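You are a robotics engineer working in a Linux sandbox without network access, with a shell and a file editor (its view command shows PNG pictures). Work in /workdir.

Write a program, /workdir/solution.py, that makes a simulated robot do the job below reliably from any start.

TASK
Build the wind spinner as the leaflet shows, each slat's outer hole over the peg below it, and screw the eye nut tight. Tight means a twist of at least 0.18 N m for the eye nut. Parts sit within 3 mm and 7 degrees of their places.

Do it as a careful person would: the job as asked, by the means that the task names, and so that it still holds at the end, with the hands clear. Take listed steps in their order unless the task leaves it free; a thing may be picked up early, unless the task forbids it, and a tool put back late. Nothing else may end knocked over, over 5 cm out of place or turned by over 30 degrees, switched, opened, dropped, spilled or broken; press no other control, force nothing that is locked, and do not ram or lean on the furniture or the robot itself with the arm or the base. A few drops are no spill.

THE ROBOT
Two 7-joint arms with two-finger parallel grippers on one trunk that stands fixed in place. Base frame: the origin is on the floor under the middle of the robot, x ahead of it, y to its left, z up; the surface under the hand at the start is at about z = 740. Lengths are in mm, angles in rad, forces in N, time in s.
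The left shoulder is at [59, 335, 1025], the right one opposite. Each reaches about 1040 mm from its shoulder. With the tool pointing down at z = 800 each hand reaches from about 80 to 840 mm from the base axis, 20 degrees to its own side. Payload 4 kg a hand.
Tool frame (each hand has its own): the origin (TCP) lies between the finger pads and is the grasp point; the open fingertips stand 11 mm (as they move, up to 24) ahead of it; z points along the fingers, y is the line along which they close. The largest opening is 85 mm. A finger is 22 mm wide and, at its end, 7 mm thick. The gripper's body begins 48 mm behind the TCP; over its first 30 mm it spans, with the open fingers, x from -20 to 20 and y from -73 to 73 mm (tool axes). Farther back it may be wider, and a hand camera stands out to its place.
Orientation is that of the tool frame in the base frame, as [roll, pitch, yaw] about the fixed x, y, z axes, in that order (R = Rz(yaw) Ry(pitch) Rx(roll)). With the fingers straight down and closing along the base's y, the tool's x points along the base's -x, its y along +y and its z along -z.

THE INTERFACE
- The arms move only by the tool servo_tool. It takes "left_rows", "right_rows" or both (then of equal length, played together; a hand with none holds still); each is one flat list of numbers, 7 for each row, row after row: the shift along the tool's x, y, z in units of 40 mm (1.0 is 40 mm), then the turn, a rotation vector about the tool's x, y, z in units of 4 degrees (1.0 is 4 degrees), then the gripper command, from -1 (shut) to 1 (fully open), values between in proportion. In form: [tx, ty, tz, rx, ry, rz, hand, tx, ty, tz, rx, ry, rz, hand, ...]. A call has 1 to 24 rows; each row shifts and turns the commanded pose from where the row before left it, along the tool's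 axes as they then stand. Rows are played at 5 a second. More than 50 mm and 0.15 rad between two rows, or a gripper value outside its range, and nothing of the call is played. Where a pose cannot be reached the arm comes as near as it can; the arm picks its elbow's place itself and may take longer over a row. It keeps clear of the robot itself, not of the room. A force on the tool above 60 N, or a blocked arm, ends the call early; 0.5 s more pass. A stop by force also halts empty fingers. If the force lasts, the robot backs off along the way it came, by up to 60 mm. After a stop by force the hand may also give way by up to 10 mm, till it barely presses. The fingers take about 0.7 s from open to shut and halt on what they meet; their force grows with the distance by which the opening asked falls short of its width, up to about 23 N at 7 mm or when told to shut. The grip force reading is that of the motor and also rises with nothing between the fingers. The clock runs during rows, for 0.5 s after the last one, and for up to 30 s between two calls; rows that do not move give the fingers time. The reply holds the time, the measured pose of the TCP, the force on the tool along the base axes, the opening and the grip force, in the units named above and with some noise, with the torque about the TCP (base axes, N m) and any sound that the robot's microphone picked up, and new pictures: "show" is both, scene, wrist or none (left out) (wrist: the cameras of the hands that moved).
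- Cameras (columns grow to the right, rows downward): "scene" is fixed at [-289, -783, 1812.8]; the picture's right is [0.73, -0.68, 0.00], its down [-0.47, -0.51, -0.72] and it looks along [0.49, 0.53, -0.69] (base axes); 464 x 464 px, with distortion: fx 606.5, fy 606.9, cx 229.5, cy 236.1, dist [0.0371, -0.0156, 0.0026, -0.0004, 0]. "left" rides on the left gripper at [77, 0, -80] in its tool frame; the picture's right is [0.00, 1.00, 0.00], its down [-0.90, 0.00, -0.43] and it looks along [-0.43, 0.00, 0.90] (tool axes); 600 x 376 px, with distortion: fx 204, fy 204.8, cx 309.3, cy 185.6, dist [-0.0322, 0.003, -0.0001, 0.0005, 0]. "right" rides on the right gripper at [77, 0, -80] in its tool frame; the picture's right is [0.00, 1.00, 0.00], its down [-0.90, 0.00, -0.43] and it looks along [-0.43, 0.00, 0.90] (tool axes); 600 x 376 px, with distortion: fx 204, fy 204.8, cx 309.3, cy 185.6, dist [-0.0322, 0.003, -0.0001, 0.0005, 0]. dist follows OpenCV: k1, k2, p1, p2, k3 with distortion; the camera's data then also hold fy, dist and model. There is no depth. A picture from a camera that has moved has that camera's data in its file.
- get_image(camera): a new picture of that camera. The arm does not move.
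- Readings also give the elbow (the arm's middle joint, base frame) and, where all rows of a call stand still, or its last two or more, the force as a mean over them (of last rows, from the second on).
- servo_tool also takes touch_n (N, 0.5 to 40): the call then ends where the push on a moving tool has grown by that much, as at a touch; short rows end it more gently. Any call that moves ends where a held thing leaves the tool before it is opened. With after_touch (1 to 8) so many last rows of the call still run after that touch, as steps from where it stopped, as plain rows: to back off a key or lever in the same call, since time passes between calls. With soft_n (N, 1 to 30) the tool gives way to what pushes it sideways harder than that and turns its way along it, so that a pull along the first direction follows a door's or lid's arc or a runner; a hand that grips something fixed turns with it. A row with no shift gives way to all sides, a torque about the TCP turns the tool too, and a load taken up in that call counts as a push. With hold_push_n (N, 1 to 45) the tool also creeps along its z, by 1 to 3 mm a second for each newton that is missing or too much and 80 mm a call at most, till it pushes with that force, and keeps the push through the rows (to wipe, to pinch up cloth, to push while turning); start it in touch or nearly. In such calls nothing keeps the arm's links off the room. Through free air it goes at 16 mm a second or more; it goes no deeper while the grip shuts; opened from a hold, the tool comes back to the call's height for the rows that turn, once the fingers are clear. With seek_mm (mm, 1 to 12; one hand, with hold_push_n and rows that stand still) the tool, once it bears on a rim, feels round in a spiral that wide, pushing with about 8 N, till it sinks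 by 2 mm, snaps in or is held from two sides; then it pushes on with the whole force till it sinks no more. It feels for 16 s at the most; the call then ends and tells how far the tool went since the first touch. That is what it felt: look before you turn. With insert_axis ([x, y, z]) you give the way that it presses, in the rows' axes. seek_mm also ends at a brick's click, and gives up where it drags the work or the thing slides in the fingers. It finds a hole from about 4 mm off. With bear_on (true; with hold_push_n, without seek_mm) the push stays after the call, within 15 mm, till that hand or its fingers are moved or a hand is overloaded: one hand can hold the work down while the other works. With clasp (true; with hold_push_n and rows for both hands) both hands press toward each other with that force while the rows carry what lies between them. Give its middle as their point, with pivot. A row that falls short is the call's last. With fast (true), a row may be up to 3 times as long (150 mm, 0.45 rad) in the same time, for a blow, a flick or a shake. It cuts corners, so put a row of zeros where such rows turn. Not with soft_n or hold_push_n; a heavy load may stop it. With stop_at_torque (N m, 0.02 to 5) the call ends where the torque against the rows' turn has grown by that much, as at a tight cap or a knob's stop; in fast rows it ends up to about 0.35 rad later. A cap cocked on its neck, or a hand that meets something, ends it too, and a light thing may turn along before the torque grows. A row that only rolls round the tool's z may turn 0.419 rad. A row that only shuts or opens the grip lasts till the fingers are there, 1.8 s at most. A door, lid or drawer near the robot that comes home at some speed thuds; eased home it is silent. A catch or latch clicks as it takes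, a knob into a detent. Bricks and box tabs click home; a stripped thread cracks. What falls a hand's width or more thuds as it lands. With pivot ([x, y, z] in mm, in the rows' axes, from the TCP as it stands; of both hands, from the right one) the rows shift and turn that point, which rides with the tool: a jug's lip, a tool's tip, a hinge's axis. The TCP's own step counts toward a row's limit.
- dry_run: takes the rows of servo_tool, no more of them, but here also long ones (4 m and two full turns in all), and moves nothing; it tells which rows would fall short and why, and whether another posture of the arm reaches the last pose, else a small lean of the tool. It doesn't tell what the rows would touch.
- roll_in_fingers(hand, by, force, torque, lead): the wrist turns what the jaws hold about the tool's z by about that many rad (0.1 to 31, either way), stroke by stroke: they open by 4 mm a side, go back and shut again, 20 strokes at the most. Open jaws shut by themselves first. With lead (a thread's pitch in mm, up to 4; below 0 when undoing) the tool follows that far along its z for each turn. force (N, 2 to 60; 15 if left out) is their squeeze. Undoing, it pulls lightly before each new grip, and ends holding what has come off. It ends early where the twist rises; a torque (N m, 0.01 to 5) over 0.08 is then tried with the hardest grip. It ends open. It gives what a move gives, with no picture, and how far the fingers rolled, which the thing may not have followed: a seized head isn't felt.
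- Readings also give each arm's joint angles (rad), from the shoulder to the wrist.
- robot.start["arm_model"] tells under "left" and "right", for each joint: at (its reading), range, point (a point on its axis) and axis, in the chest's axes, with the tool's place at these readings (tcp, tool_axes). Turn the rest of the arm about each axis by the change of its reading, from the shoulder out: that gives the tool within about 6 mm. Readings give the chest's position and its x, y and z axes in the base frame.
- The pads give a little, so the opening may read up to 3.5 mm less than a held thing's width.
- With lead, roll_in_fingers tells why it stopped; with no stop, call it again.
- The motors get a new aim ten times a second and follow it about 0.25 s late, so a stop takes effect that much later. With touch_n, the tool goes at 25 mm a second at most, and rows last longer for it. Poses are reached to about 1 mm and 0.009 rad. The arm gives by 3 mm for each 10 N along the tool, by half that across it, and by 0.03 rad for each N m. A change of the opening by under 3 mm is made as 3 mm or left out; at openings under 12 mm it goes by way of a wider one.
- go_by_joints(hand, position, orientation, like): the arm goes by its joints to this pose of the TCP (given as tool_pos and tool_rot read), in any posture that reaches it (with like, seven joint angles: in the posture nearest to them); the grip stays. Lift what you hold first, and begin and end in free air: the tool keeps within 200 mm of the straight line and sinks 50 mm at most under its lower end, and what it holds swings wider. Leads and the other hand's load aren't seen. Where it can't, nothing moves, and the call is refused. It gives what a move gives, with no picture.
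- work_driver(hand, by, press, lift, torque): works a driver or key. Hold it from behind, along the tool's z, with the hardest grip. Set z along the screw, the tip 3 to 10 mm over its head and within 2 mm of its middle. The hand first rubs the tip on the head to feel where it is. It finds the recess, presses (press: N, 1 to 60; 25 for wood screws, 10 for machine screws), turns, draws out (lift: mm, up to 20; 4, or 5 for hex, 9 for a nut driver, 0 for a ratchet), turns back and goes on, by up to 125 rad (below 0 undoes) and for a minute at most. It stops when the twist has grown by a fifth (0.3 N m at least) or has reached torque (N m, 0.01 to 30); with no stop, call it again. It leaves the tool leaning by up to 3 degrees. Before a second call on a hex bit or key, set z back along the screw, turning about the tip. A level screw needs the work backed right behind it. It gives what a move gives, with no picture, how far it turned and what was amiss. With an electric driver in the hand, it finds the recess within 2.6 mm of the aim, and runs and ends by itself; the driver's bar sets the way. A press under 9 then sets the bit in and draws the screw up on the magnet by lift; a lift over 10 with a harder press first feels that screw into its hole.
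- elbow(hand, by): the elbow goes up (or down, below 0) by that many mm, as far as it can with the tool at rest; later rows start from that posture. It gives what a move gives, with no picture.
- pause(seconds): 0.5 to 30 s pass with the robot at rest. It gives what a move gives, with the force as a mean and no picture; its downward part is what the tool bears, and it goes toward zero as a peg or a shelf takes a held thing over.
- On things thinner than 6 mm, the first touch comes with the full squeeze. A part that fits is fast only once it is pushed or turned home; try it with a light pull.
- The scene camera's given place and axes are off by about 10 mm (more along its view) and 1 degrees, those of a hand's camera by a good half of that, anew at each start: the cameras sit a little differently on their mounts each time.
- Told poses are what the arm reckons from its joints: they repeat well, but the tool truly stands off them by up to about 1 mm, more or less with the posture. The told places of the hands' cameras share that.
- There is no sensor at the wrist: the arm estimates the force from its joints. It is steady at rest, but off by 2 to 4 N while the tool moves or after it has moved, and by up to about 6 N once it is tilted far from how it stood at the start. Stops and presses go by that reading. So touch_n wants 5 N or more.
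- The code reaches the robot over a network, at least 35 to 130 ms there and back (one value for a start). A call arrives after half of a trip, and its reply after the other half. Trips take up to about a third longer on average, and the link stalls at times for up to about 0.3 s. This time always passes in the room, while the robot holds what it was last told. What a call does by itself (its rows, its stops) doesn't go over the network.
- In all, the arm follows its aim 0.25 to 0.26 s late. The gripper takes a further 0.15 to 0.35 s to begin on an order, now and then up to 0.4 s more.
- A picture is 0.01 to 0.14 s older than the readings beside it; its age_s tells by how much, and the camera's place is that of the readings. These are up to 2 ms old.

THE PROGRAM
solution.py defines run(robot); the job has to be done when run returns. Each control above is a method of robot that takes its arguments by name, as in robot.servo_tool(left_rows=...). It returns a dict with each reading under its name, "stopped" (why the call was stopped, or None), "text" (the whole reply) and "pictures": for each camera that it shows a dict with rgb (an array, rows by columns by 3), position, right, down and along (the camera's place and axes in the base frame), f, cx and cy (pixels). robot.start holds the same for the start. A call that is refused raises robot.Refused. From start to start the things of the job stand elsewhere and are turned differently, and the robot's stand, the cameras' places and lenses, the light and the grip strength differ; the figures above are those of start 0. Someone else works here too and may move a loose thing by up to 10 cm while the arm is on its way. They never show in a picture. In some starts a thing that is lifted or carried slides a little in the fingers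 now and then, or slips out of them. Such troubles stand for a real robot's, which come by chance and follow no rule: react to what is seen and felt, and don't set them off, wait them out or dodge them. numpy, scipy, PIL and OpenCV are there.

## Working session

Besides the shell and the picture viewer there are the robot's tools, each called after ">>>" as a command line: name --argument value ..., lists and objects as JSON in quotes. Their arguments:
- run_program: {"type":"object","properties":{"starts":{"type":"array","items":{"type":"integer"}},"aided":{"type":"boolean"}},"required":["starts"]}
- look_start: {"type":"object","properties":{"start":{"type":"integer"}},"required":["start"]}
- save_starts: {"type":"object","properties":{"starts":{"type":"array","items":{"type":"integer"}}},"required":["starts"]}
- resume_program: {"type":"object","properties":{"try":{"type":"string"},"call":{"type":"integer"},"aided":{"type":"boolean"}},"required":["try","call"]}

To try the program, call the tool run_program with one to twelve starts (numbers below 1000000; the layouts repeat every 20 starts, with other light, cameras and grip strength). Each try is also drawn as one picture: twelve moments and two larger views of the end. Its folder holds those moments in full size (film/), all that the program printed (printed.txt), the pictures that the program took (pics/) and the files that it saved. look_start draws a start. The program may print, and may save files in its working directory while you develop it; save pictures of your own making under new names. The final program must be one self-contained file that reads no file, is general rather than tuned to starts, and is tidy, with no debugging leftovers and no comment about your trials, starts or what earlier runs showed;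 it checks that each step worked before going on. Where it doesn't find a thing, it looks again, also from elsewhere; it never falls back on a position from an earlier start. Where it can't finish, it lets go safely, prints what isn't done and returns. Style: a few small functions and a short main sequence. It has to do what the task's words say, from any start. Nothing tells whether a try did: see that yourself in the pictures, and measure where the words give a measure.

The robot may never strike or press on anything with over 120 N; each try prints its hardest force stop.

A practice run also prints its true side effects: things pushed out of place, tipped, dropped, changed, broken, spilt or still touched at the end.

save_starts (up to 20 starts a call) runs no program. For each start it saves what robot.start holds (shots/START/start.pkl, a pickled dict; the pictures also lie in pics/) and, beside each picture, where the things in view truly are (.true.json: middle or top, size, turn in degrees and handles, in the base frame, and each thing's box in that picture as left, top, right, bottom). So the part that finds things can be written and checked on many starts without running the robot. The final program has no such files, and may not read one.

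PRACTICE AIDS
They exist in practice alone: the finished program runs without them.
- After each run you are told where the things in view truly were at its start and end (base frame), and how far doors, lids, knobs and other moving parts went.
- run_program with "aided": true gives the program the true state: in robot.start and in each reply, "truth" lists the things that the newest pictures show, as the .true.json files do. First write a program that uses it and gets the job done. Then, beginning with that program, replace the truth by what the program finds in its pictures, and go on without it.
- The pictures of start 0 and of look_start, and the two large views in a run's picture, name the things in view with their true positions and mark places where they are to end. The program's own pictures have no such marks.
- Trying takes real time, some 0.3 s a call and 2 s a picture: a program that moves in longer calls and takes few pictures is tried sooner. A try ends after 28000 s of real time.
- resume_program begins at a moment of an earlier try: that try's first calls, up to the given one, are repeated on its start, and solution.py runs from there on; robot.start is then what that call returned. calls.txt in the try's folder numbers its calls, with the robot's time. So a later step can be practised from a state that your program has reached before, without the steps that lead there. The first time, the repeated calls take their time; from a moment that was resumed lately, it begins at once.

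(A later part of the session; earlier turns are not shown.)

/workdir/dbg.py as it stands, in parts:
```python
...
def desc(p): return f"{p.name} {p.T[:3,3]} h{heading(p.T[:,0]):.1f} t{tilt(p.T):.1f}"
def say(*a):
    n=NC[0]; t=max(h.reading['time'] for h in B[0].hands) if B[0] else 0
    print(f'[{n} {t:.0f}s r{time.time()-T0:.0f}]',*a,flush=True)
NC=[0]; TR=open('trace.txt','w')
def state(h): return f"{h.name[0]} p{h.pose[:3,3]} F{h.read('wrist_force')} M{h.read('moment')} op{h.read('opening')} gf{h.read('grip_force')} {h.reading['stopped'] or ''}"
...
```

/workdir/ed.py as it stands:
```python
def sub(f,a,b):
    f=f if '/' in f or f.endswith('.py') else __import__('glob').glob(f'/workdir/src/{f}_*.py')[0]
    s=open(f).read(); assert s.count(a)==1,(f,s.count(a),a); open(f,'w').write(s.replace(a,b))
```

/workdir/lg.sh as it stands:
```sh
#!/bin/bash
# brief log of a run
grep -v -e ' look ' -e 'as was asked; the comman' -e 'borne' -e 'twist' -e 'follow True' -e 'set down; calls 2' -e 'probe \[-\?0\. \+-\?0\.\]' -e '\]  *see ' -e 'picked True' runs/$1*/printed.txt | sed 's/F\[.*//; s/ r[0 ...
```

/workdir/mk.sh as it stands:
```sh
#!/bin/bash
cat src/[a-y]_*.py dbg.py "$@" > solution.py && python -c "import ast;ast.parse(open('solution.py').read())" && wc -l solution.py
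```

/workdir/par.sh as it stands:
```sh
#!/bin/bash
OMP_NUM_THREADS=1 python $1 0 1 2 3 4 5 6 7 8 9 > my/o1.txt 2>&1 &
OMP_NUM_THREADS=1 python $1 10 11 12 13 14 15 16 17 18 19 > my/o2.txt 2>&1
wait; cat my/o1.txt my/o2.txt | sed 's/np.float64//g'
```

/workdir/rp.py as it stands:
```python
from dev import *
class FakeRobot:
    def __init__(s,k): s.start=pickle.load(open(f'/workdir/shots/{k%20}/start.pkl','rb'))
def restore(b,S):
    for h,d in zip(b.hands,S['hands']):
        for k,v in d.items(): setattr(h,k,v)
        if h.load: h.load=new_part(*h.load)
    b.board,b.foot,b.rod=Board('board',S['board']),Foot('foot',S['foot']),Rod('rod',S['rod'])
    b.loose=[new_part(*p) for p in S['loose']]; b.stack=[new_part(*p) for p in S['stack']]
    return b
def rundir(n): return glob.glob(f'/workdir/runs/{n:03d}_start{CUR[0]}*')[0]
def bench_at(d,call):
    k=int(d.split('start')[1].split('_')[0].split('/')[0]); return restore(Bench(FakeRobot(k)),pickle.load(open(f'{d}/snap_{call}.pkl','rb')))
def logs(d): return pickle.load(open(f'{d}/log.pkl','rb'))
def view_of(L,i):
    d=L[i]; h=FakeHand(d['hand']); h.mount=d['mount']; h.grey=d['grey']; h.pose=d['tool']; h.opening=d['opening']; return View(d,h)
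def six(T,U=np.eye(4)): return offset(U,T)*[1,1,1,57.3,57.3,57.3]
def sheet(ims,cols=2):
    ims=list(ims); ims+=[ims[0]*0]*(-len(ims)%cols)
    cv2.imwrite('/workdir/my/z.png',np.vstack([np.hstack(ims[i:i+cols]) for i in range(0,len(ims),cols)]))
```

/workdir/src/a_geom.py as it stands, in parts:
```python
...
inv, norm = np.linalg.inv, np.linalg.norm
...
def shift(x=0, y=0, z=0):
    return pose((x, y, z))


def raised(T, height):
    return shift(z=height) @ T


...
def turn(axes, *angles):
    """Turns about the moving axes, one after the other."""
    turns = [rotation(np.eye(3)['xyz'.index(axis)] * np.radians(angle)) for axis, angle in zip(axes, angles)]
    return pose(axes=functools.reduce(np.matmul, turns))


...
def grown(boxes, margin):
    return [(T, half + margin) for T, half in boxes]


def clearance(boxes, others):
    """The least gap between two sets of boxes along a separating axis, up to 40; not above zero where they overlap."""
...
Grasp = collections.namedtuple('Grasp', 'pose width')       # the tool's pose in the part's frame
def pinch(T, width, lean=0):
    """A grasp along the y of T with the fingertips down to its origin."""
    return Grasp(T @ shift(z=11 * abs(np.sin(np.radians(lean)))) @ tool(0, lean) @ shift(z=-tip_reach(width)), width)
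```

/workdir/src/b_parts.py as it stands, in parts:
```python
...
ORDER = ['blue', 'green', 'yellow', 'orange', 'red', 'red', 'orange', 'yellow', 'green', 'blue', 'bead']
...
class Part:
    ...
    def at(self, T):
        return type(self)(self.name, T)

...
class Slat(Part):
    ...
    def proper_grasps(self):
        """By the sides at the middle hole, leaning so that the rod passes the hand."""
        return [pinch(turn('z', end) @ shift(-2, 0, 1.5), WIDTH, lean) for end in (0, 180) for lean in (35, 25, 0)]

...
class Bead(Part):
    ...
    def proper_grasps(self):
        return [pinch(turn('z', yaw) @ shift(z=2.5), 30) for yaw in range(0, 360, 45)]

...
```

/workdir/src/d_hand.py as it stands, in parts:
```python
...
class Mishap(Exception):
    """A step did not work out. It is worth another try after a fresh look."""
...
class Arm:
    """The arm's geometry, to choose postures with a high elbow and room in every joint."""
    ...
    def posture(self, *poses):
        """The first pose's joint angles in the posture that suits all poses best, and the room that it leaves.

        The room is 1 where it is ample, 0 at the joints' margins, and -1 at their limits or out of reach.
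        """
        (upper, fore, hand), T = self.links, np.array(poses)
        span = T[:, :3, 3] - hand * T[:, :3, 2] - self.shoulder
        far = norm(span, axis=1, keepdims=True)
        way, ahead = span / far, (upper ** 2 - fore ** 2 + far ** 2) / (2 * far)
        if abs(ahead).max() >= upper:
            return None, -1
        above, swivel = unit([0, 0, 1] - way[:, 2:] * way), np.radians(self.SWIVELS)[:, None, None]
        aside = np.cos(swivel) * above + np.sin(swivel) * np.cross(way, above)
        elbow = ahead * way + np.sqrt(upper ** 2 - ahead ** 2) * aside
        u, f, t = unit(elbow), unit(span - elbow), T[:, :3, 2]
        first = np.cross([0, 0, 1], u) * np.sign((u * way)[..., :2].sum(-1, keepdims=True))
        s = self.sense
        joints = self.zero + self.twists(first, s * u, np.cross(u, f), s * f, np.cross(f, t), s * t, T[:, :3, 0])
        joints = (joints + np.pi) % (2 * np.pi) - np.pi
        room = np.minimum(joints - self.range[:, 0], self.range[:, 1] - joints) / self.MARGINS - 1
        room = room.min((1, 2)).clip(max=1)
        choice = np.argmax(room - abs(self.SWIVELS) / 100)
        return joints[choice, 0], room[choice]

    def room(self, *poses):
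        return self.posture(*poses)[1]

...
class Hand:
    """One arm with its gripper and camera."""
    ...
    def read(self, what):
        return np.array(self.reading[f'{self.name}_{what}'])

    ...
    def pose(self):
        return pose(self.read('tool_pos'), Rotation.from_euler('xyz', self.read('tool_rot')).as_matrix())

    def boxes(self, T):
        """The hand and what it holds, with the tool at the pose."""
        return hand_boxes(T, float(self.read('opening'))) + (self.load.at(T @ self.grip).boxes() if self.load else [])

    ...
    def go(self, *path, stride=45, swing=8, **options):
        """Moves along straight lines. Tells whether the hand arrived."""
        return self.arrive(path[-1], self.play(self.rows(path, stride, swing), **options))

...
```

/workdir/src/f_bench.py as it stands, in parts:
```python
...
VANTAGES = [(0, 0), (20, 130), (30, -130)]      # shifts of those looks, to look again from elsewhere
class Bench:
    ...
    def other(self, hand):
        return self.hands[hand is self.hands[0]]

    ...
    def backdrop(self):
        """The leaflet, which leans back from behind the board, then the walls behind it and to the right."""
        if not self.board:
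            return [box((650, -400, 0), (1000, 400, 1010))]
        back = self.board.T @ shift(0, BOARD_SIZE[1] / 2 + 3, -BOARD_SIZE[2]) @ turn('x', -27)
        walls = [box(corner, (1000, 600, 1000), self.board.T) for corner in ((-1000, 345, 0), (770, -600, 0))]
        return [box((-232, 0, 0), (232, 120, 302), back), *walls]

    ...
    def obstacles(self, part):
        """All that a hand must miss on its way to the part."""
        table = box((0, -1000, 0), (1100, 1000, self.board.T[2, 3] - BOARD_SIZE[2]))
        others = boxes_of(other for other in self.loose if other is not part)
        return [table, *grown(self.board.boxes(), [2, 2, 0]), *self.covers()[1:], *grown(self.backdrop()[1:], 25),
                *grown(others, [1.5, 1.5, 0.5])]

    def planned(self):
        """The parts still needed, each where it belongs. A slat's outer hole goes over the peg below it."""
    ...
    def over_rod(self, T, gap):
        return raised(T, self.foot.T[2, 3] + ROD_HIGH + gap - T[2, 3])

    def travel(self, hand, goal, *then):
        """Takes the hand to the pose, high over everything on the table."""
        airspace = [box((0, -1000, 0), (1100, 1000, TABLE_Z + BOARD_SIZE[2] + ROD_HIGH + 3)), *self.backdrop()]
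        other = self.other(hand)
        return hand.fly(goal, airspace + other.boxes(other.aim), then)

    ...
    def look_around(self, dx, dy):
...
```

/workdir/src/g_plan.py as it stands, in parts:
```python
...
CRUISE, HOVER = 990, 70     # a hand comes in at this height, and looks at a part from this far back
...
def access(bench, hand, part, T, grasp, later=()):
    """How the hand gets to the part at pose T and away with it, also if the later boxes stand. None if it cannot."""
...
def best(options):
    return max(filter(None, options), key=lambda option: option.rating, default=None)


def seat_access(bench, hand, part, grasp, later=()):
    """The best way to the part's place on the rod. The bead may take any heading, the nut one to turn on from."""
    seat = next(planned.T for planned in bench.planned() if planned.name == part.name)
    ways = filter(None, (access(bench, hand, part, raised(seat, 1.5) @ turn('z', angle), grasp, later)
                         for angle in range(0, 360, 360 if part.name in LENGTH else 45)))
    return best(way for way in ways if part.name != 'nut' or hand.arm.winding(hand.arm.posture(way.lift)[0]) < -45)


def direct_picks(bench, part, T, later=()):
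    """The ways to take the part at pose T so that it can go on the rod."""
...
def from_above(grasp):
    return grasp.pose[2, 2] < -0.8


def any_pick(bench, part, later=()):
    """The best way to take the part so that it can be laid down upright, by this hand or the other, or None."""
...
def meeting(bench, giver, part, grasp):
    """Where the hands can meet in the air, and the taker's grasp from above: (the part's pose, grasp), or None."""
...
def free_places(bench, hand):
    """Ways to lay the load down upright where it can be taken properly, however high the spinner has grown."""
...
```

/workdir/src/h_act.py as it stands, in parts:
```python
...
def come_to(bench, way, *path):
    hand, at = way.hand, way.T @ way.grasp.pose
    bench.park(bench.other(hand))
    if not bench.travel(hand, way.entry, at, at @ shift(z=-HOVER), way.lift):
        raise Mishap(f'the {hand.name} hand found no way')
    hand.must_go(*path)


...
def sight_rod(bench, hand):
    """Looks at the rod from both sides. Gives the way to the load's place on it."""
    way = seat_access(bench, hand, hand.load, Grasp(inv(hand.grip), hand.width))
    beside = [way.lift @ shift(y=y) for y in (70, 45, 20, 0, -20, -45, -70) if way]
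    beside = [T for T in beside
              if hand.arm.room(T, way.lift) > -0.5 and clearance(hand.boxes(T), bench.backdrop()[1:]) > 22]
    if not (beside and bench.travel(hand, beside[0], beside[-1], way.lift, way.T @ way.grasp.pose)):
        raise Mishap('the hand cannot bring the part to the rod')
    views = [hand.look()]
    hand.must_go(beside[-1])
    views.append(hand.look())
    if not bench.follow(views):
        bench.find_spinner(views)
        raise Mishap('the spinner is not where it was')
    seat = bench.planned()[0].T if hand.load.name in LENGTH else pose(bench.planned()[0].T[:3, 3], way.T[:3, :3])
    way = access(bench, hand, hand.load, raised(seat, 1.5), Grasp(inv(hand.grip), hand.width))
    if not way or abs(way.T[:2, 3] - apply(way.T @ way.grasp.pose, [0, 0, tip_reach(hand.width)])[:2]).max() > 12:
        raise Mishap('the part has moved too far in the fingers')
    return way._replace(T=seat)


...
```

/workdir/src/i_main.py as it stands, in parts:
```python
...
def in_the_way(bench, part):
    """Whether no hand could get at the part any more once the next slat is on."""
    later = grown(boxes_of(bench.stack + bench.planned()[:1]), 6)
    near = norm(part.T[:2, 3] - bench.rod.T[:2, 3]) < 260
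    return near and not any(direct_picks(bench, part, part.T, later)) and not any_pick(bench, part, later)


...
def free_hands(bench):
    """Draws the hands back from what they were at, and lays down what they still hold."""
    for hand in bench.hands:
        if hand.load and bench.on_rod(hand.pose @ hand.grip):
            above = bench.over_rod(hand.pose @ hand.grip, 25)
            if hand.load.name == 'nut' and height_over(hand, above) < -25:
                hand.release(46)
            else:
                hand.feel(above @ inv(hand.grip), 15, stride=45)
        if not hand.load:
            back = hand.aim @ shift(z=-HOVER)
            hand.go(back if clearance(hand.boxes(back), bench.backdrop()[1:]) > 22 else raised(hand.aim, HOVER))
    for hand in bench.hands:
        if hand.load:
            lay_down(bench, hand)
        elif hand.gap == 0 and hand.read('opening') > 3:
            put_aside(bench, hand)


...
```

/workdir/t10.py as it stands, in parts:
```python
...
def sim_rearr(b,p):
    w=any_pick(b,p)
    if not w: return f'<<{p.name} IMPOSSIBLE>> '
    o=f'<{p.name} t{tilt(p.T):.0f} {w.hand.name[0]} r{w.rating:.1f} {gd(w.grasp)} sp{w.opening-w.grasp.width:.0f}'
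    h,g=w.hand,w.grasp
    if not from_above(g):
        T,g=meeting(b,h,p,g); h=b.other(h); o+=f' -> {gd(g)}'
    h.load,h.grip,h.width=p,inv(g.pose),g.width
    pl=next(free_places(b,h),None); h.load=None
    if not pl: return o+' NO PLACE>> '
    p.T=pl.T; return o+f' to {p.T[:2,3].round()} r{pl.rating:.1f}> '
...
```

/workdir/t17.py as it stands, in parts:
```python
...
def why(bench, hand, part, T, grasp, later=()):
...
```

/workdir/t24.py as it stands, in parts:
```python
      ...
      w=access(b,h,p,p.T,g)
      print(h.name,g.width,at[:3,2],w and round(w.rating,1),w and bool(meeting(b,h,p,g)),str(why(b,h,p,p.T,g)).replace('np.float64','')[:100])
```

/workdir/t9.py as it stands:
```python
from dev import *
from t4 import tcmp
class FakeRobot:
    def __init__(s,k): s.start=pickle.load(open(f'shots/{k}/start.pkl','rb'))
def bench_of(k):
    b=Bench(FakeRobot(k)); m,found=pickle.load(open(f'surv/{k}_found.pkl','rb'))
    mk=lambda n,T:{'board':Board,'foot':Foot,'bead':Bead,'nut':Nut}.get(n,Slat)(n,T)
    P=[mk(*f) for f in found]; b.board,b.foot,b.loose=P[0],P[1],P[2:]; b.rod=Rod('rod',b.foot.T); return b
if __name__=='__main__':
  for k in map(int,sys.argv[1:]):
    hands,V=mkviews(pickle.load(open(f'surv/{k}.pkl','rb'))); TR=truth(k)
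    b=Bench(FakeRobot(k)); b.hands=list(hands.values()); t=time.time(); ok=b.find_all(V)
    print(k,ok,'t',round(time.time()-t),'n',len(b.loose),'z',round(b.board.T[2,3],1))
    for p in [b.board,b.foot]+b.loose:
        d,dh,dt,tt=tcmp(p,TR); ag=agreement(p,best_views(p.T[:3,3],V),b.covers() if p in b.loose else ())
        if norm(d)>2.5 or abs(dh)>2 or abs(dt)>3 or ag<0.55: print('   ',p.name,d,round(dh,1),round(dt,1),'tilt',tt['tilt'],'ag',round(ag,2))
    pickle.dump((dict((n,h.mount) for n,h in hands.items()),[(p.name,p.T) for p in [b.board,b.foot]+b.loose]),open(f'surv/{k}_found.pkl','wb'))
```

View /workdir/my/z.png

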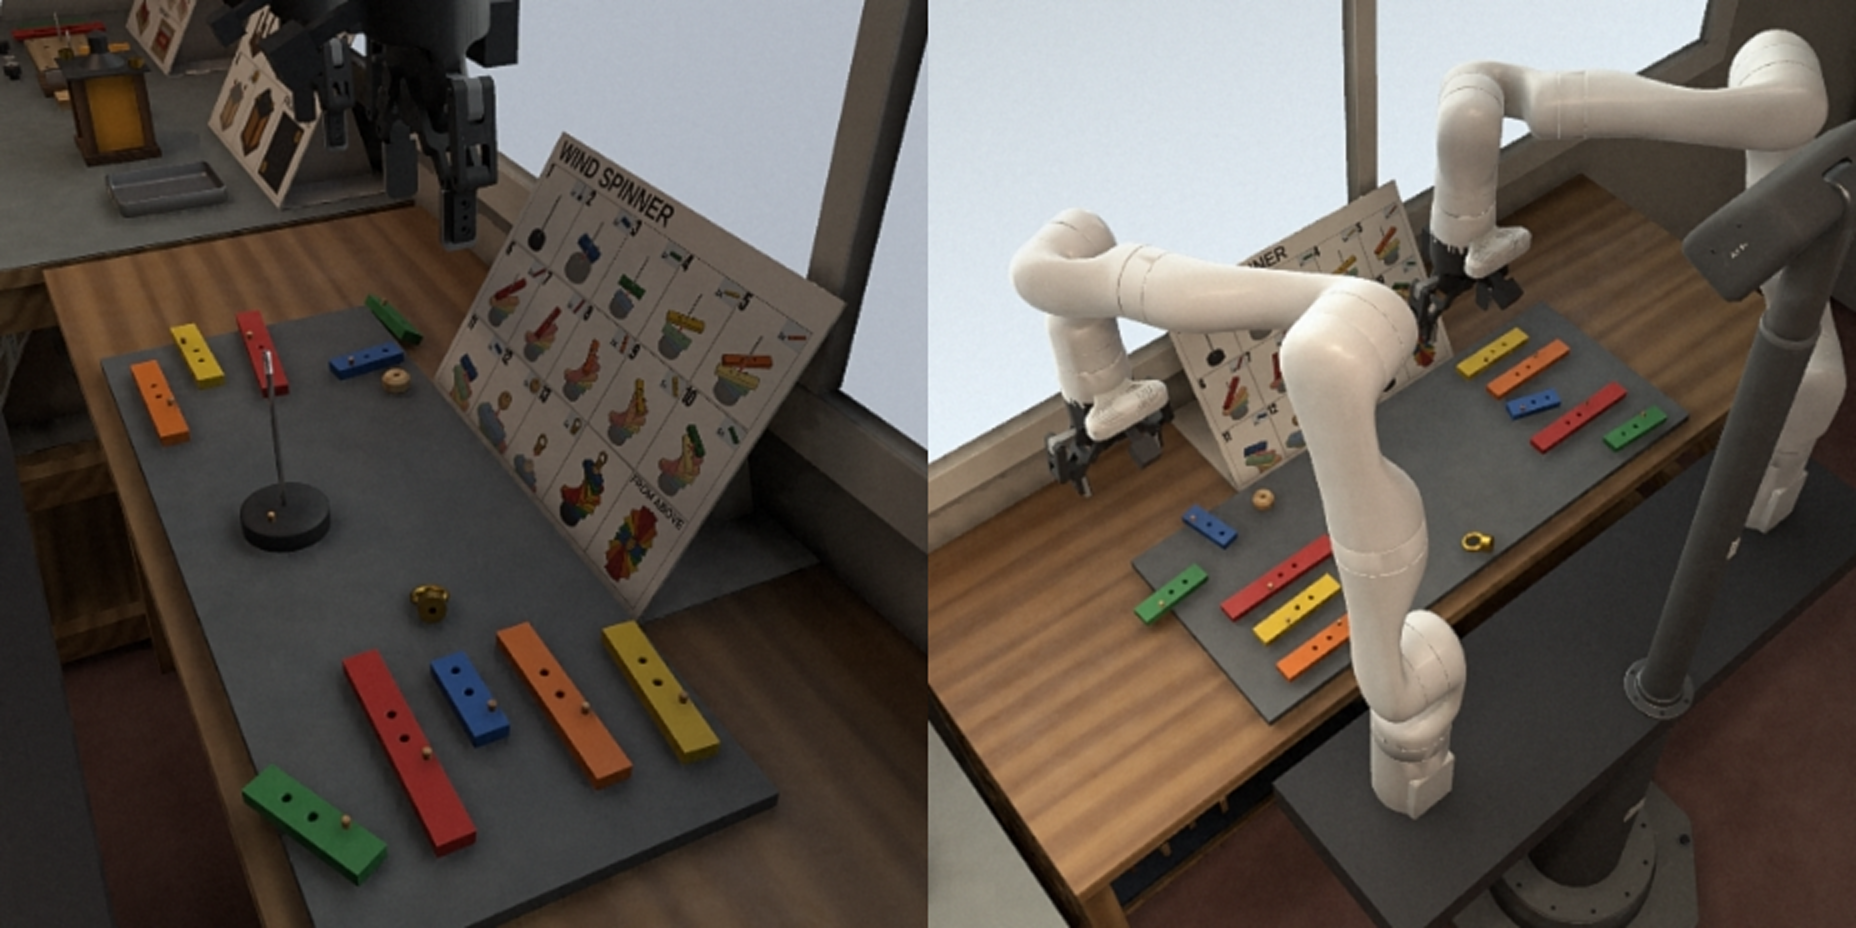

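```bash
cd /workdir; python - <<'E'
from ed import sub
sub('b','''        for yaw, z in itertools.product(range(0, 360, 90), (1.5, 3)):
            grasps.append(pinch(pose(self.peg + [0, 0, z]) @ turn('z', yaw), 6))
''','''        for yaw, (x, z, lean) in itertools.product(range(0, 360, 90), ((0, 1.5, 0), (0, 3, 0), (5, 1, 25))):
            grasps.append(pinch(pose(self.peg) @ turn('z', yaw) @ shift(x, 0, z), 6, lean))
''')
E
cat > t28.py <<'E'
# kinematic walk through a whole build: which travels fail, least gap to the walls
from t9 import *
def put(h,T,q=None):
    if q is None:
        sw=Arm.SWIVELS; best_=None
        q0=h.read('joint angles')
        for s in range(-60,61,10):
            h.arm.SWIVELS=np.array([s]); j,r=h.arm.posture(T)
            if j is not None and (best_ is None or norm((j-q0)[:4])<best_[0]): best_=(norm((j-q0)[:4]),j)
        del h.arm.SWIVELS
        q=best_[1] if best_ else q0
        if not best_: NOTE.append('UNREACH')
    h.reading={**h.reading,f'{h.name}_tool_pos':T[:3,3],f'{h.name}_tool_rot':Rotation.from_matrix(T[:3,:3]).as_euler('xyz'),f'{h.name}_joint angles':q,'stopped':None,f'{h.name}_opening':h.width if h.load else h.gap}
    h.aim=T
    g=clearance(h.boxes(T),B.backdrop()[1:])
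    if g<15: NOTE.append(f'wall{g:.0f}')
    return True
Hand.go=lambda s,*p,**k:all([put(s,T) for T in p])
def swing(s,T,q):
    if s.arm.room(T)<-0.9: NOTE.append(f'tight{s.arm.room(T):.1f}')
    return put(s,T,q)
Hand.swing_to=swing
def take(b,p,w):
    h=w.hand; h.gap=85
    come_to(b,w,p.T@w.grasp.pose@shift(z=-HOVER)); h.go(p.T@w.grasp.pose)
    h.load,h.grip,h.width=p,inv(w.grasp.pose),w.grasp.width; h.go(w.lift,w.entry); b.loose.remove(p)
def sim_rearr(b,p):
    w=any_pick(b,p)
    if not w: raise Mishap('IMPOSSIBLE')
    NOTE.append(f'<{p.name} w{w.grasp.width} r{w.rating:.1f}>')
    take(b,p,w); h,g=w.hand,w.grasp
    if not from_above(g):
        T,g=meeting(b,h,p,g); t=b.other(h)
        if not b.travel(h,T@inv(h.grip)): raise Mishap('giver')
        t.gap=g.width+16; t.go(t.aim)
        if not b.travel(t,T@g.pose@shift(z=-HOVER-40),T@g.pose): raise Mishap('taker')
        t.go(T@g.pose); t.load,t.grip,t.width=p,inv(g.pose),g.width; h.load=None; h.go(h.aim@shift(z=-HOVER-40)); h=t
    pl=next(free_places(b,h),None)
    if not pl: raise Mishap('NO PLACE')
    come_to(b,pl,pl.lift); h.go(pl.T@inv(h.grip)); h.load=None; h.go(h.aim@shift(z=-HOVER),pl.entry); p.T=pl.T; b.loose.append(p)
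def to_rod(b,h):
    way = seat_access(b, h, h.load, Grasp(inv(h.grip), h.width))
    beside = [way.lift @ shift(y=y) for y in (70, 45, 20, 0, -20, -45, -70) if way]
    beside = [T for T in beside if h.arm.room(T, way.lift) > -0.5 and clearance(h.boxes(T), b.backdrop()[1:]) > 22]
    if not (beside and b.travel(h, beside[0], beside[-1], way.lift, way.T @ way.grasp.pose)): raise Mishap('no way to rod')
    if len(beside)<4: NOTE.append(f'beside{len(beside)}')
    h.go(beside[-1],way.lift,way.T@way.grasp.pose); h.load=None; h.gap=85; h.go(h.aim@shift(z=-HOVER),way.entry)
Hand.look=lambda s:None
for k in map(int,sys.argv[1:]):
    B=b=bench_of(k); NOTE=[]
    NOTE.append(str([len(b.look_around(*v)) for v in VANTAGES[::-1]]))
    for name in ORDER+['nut']:
        p=min((p for p in b.loose if p.name==name),key=lambda p:norm(p.T[:2,3]-b.rod.T[:2,3]))
        try:
            for o in list(b.loose):
                if o is not p and in_the_way(b,o) and any_pick(b,o): sim_rearr(b,o)
            w=best(direct_picks(b,p,p.T))
            if not w: sim_rearr(b,p); w=best(direct_picks(b,p,p.T))
            n=sum(bool(seat_access(b,h,p,g,grown(b.rod.boxes(),3))) for h in b.hands for g in p.proper_grasps())
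            NOTE.append(f'{name[0]}{w.hand.name[0].upper()}{n}')
            take(b,p,w); to_rod(b,w.hand)
        except Mishap as e:
            NOTE.append(f'!!!{name}:{e}')
            for h in b.hands: h.load=None
        if p in b.loose: b.loose.remove(p)
        p.T=b.planned()[0].T; b.stack.append(p)
    print(k,*NOTE,flush=True)
E
./par.sh t28.py
```

```text
0 [14, 14, 14] bR4 gL3 yL3 <nut w23.5 r5.6> oL3 rL7 rR8 oR7 yR11 gR11 bL11 bL16 nR4
1 [14, 14, 14] bR3 gR3 yR3 oL3 rR8 rL7 oR6 yL10 gL10 <blue w80 r8.4> bL10 bL16 <nut w23.5 r6.0> nR4
2 [14, 14, 14] <blue w80 r8.2> bR3 gR3 yL4 oL3 rR7 rL7 oR8 yR11 gL10 <blue w80 r5.4> bR10 bL16 <nut w23.5 r6.0> nR4
3 [14, 14, 14] <blue w28 r9.9> bR1 gL3 <yellow w28 r9.6> yL3 oL3 <red w28 r8.3> rL6 rL6 oL5 yR11 gL8 bL9 bL16 <nut w23.5 r6.1> nR4
4 [14, 14, 14] bL3 <nut w23.5 r5.7> gL3 yL3 oL3 rR7 rL7 oR7 yR11 gR11 bR10 bL16 nR4
5 [14, 14, 14] bR3 gR3 <nut w23.5 r5.7> yR3 oR3 rL5 rR5 oL5 <yellow w6 r6.8> yL10 gL9 bL10 bL16 nL4
6 [14, 14, 14] bR3 gR3 yR3 oR3 rR8 <nut w23.5 r5.4> rL7 oL6 yL10 gL10 <blue w28 r8.4> bL10 bL16 nL4
7 [14, 14, 14] bR4 gR4 yL3 oL3 rL7 rR8 <orange w28 r8.2> oR8 yR11 gL11 bL11 bL16 <nut w23.5 r6.1> nL4
8 [14, 14, 14] bR3 gL3 yR3 oL3 <nut w23.5 r5.5> rL5 rR6 oL5 yL10 gR10 bL10 bL16 nR4
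9 [14, 14, 14] bL3 gR3 yR3 oL2 rL7 rR7 oR7 yL11 gL11 bR10 bL16 <nut w23.5 r5.6> nL4
10 [14, 14, 14] bR3 gR3 yR3 oR4 rR8 rL7 <nut w23.5 r5.8> oL7 yL12 gL11 <blue w80 r8.6> bL10 bL16 nR4
11 [14, 14, 14] bL3 gL3 yL3 oL3 rL7 <nut w23.5 r6.0> rR5 oR5 yR10 gL10 bR10 bL16 nR4
12 [14, 14, 14] <blue w28 r9.9> bR1 <green w28 r8.8> gR1 yL3 <orange w28 r8.8> oL3 rL6 rR6 oR6 yR10 gR9 bR9 bL16 <nut w23.5 r6.0> nL2
13 [14, 14, 14] <blue w28 r9.6> bR3 gL3 yL3 <red w28 r9.6> oL3 rL7 rR8 oR7 yR10 gR9 bR10 bL16 <nut w23.5 r5.9> nR4
14 [14, 14, 14] bR3 gL3 yL3 oL3 rL8 rR7 oR7 yR11 gR11 bL11 bL16 <nut w23.5 r5.5> nR4
15 [14, 14, 14] bR4 gR3 yL3 oR3 rR8 rL7 oL7 yR11 gL11 bL12 bL16 <nut w23.5 r5.7> nL4
16 [14, 14, 14] bR3 gL3 yR3 oL3 <nut w23.5 r5.1> rL7 rR7 oR5 <yellow w28 r8.1> yL9 gR10 <blue w28 r9.3> bL10 bL16 nR4
17 [14, 14, 14] bL3 gR3 yL4 oL3 rL7 rR7 oR8 yR11 gL11 bL11 bL16 <nut w23.5 r6.2> nL4
18 [14, 14, 14] bR3 gL4 <yellow w28 r9.3> yL3 oR3 rL7 rR7 oR7 yR11 gR11 bL11 bL16 <nut w23.5 r6.3> nL4
19 [14, 14, 14] bR3 gR3 yL3 oL4 rR7 rL7 oR7 yR11 <green w6 r5.3> gL10 bL10 bL16 <nut w23.5 r6.0> nL4
```

```bash
cd /workdir; cat > t27.py <<'E'
from t9 import *
from t17 import why
for k in (3,12):
  b=bench_of(k); print(k,desc(b.board),desc(b.foot))
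  for lev in range(2):
    p=b.planned()[0]
    for h in b.hands:
      for g in p.proper_grasps()[::3]:
        T=raised(p.T,1.5); at=T@g.pose
        r=why(b,h,p,T,g); a=access(b,h,p,T,g)
        print(' ',lev,h.name,at[:3,3].round(),at[:3,2],r if r=='dir' else (r[0],r[1][0]),a and round(a.rating,1), h.arm.posture(at)[0], [round(h.arm.room(P),2) for P in (at,b.over_rod(T,25)@g.pose,at@shift(z=-HOVER))])
    b.stack.append(p)
print(b.hands[0].arm.links,b.hands[0].arm.range)
E
python t27.py | sed 's/np.float64//g' | cut -c1-220
```

```text
3 board   [385.78  71.83 754.1 ] head   -89.9 tilt    0.0 foot    [398.34 193.1  754.1 ] head     7.3 tilt    0.0
  0 left [383. 191. 805.] [ 0.57  0.07 -0.82] ('room -2.02', ((5.0), 3, array([398., 193., 764.]))) None [ 0.83  0.6   0.    2.6   2.25  0.65 -0.08] [(-1.91), (1.0), (-2.02)]
  0 left [414. 195. 805.] [-0.57 -0.07 -0.82] ('room 0.62', ((-0.17), 8, array([ 858.,   73., 1254.]))) None [ 0.21  0.89  0.    1.5  -0.2   1.34 -0.23] [(1.0), (1.0), (1.0)]
  0 right [383. 191. 805.] [ 0.57  0.07 -0.82] ('room 1.00', ((5.0), 3, array([398., 193., 764.]))) 4.1 [1.28 0.86 0.   1.59 0.99 0.68 1.2 ] [(1.0), (1.0), (1.0)]
  0 right [414. 195. 805.] [-0.57 -0.07 -0.82] ('room -1.00', ((-0.17), 8, array([ 858.,   73., 1254.]))) None None [-1, -1, -1]
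  1 left [413. 200. 818.] [-0.51 -0.26 -0.82] ('room 1.00', ((3.0), 8, array([398., 193., 783.]))) 4.4 [ 0.09  0.82  0.    1.61 -0.33  1.26 -0.38] [(1.0), (1.0), (1.0)]
  1 left [384. 186. 818.] [ 0.51  0.26 -0.82] ('room 0.64', ((3.0), 8, array([398., 193., 783.]))) 4.1 [0.93 0.56 0.   2.4  1.47 0.61 0.32] [(0.64), (1.0), (1.0)]
  1 right [413. 200. 818.] [-0.51 -0.26 -0.82] ('room -1.00', ((3.0), 8, array([398., 193., 783.]))) None None [-1, -1, -1]
  1 right [384. 186. 818.] [ 0.51  0.26 -0.82] ('room 1.00', ((3.0), 8, array([398., 193., 783.]))) 3.7 [1.2  0.75 0.   1.79 1.29 0.41 1.24] [(1.0), (1.0), (1.0)]
12 board   [480.97  23.76 754.33] head   -90.4 tilt    0.0 foot    [484.81 169.38 754.33] head   -34.8 tilt    0.0
  0 left [472. 178. 806.] [ 0.47 -0.33 -0.82] ('room -0.67', ((5.0), 3, array([485., 169., 764.]))) None [ 0.19  0.6  -0.    2.44 -2.65  0.52 -0.08] [(0.17), (1.0), (-0.67)]
  0 left [498. 160. 806.] [-0.47  0.33 -0.82] ('room -0.92', ((5.0), 3, array([485., 169., 764.]))) None [ 0.43  1.09 -0.    1.02  0.1   1.64  0.15] [(1.0), (-0.92), (0.24)]
  0 right [472. 178. 806.] [ 0.47 -0.33 -0.82] ('room 1.00', ((5.0), 3, array([485., 169., 764.]))) 4.1 [ 1.16  1.15 -0.    0.88  0.62  1.3   1.15] [(1.0), (1.0), (1.0)]
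  0 right [498. 160. 806.] [-0.47  0.33 -0.82] ('room -3.41', ((5.0), 3, array([485., 169., 764.]))) None [ 0.59  1.26 -0.    0.61 -0.56  1.53 -1.1 ] [(1.0), (-3.41), (-0.53)]
  1 left [500. 165. 819.] [-0.55  0.15 -0.82] ('room -1.09', ((3.0), 8, array([485., 169., 783.]))) None [ 0.33  1.08 -0.    0.99 -0.04  1.68 -0.06] [(1.0), (-1.09), (-0.18)]
  1 left [469. 173. 819.] [ 0.55 -0.15 -0.82] ('room -0.88', ((3.0), 8, array([485., 169., 783.]))) None [ 0.89  0.63  0.61  2.46 -2.7   0.52 -0.69] [(-0.07), (1.0), (-0.88)]
  1 right [500. 165. 819.] [-0.55  0.15 -0.82] ('room -1.00', ((3.0), 8, array([485., 169., 783.]))) None None [-1, -1, -1]
  1 right [469. 173. 819.] [ 0.55 -0.15 -0.82] ('room 1.00', ((3.0), 8, array([485., 169., 783.]))) 3.7 [ 1.16  0.97 -0.    1.25  0.76  0.97  1.26] [(1.0), (1.0), (1.0)]
[420.84 314.38 309.5 ] [[-3.05  3.05]
 [-2.2   2.2 ]
 [-3.05  3.05]
 [ 0.33  2.53]
 [-3.05  3.05]
 [-2.04  2.04]
 [-3.05  3.05]]
```

```bash
cd /workdir; python - <<'E'
from ed import sub
sub('f',"grown(self.backdrop()[1:], 25)","grown(self.backdrop()[1:], 22)")
sub('h',"bench.backdrop()[1:]) > 22]","bench.backdrop()[1:]) > 21]")
sub('i',"bench.backdrop()[1:]) > 22 else","bench.backdrop()[1:]) > 21 else")
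sub('dbg.py',"""    print(f'[{n} {t:.0f}s r{time.time()-T0:.0f}]',*a,flush=True)
""","""    _print(f'[{n} {t:.0f}s r{time.time()-T0:.0f}]',*a,flush=True,file=SAY)
_print=print; SAY=open('say.txt','w')
def print(*a): say(*a); _print(*a,flush=True)
""")
sub('lg.sh',"printed.txt","say.txt")
E
./mk.sh
```

```text
1702 solution.py
Traceback (most recent call last):
  File "<stdin>", line 10, in <module>
  File "/workdir/ed.py", line 2, in sub
    f=f if '/' in f or f.endswith('.py') else __import__('glob').glob(f'/workdir/src/{f}_*.py')[0]
                                              ~~~~~~~~~~~~~~~~~~~~~~~~~~~~~~~~~~~~~~~~~~~~~~~~~^^^
IndexError: list index out of range
```

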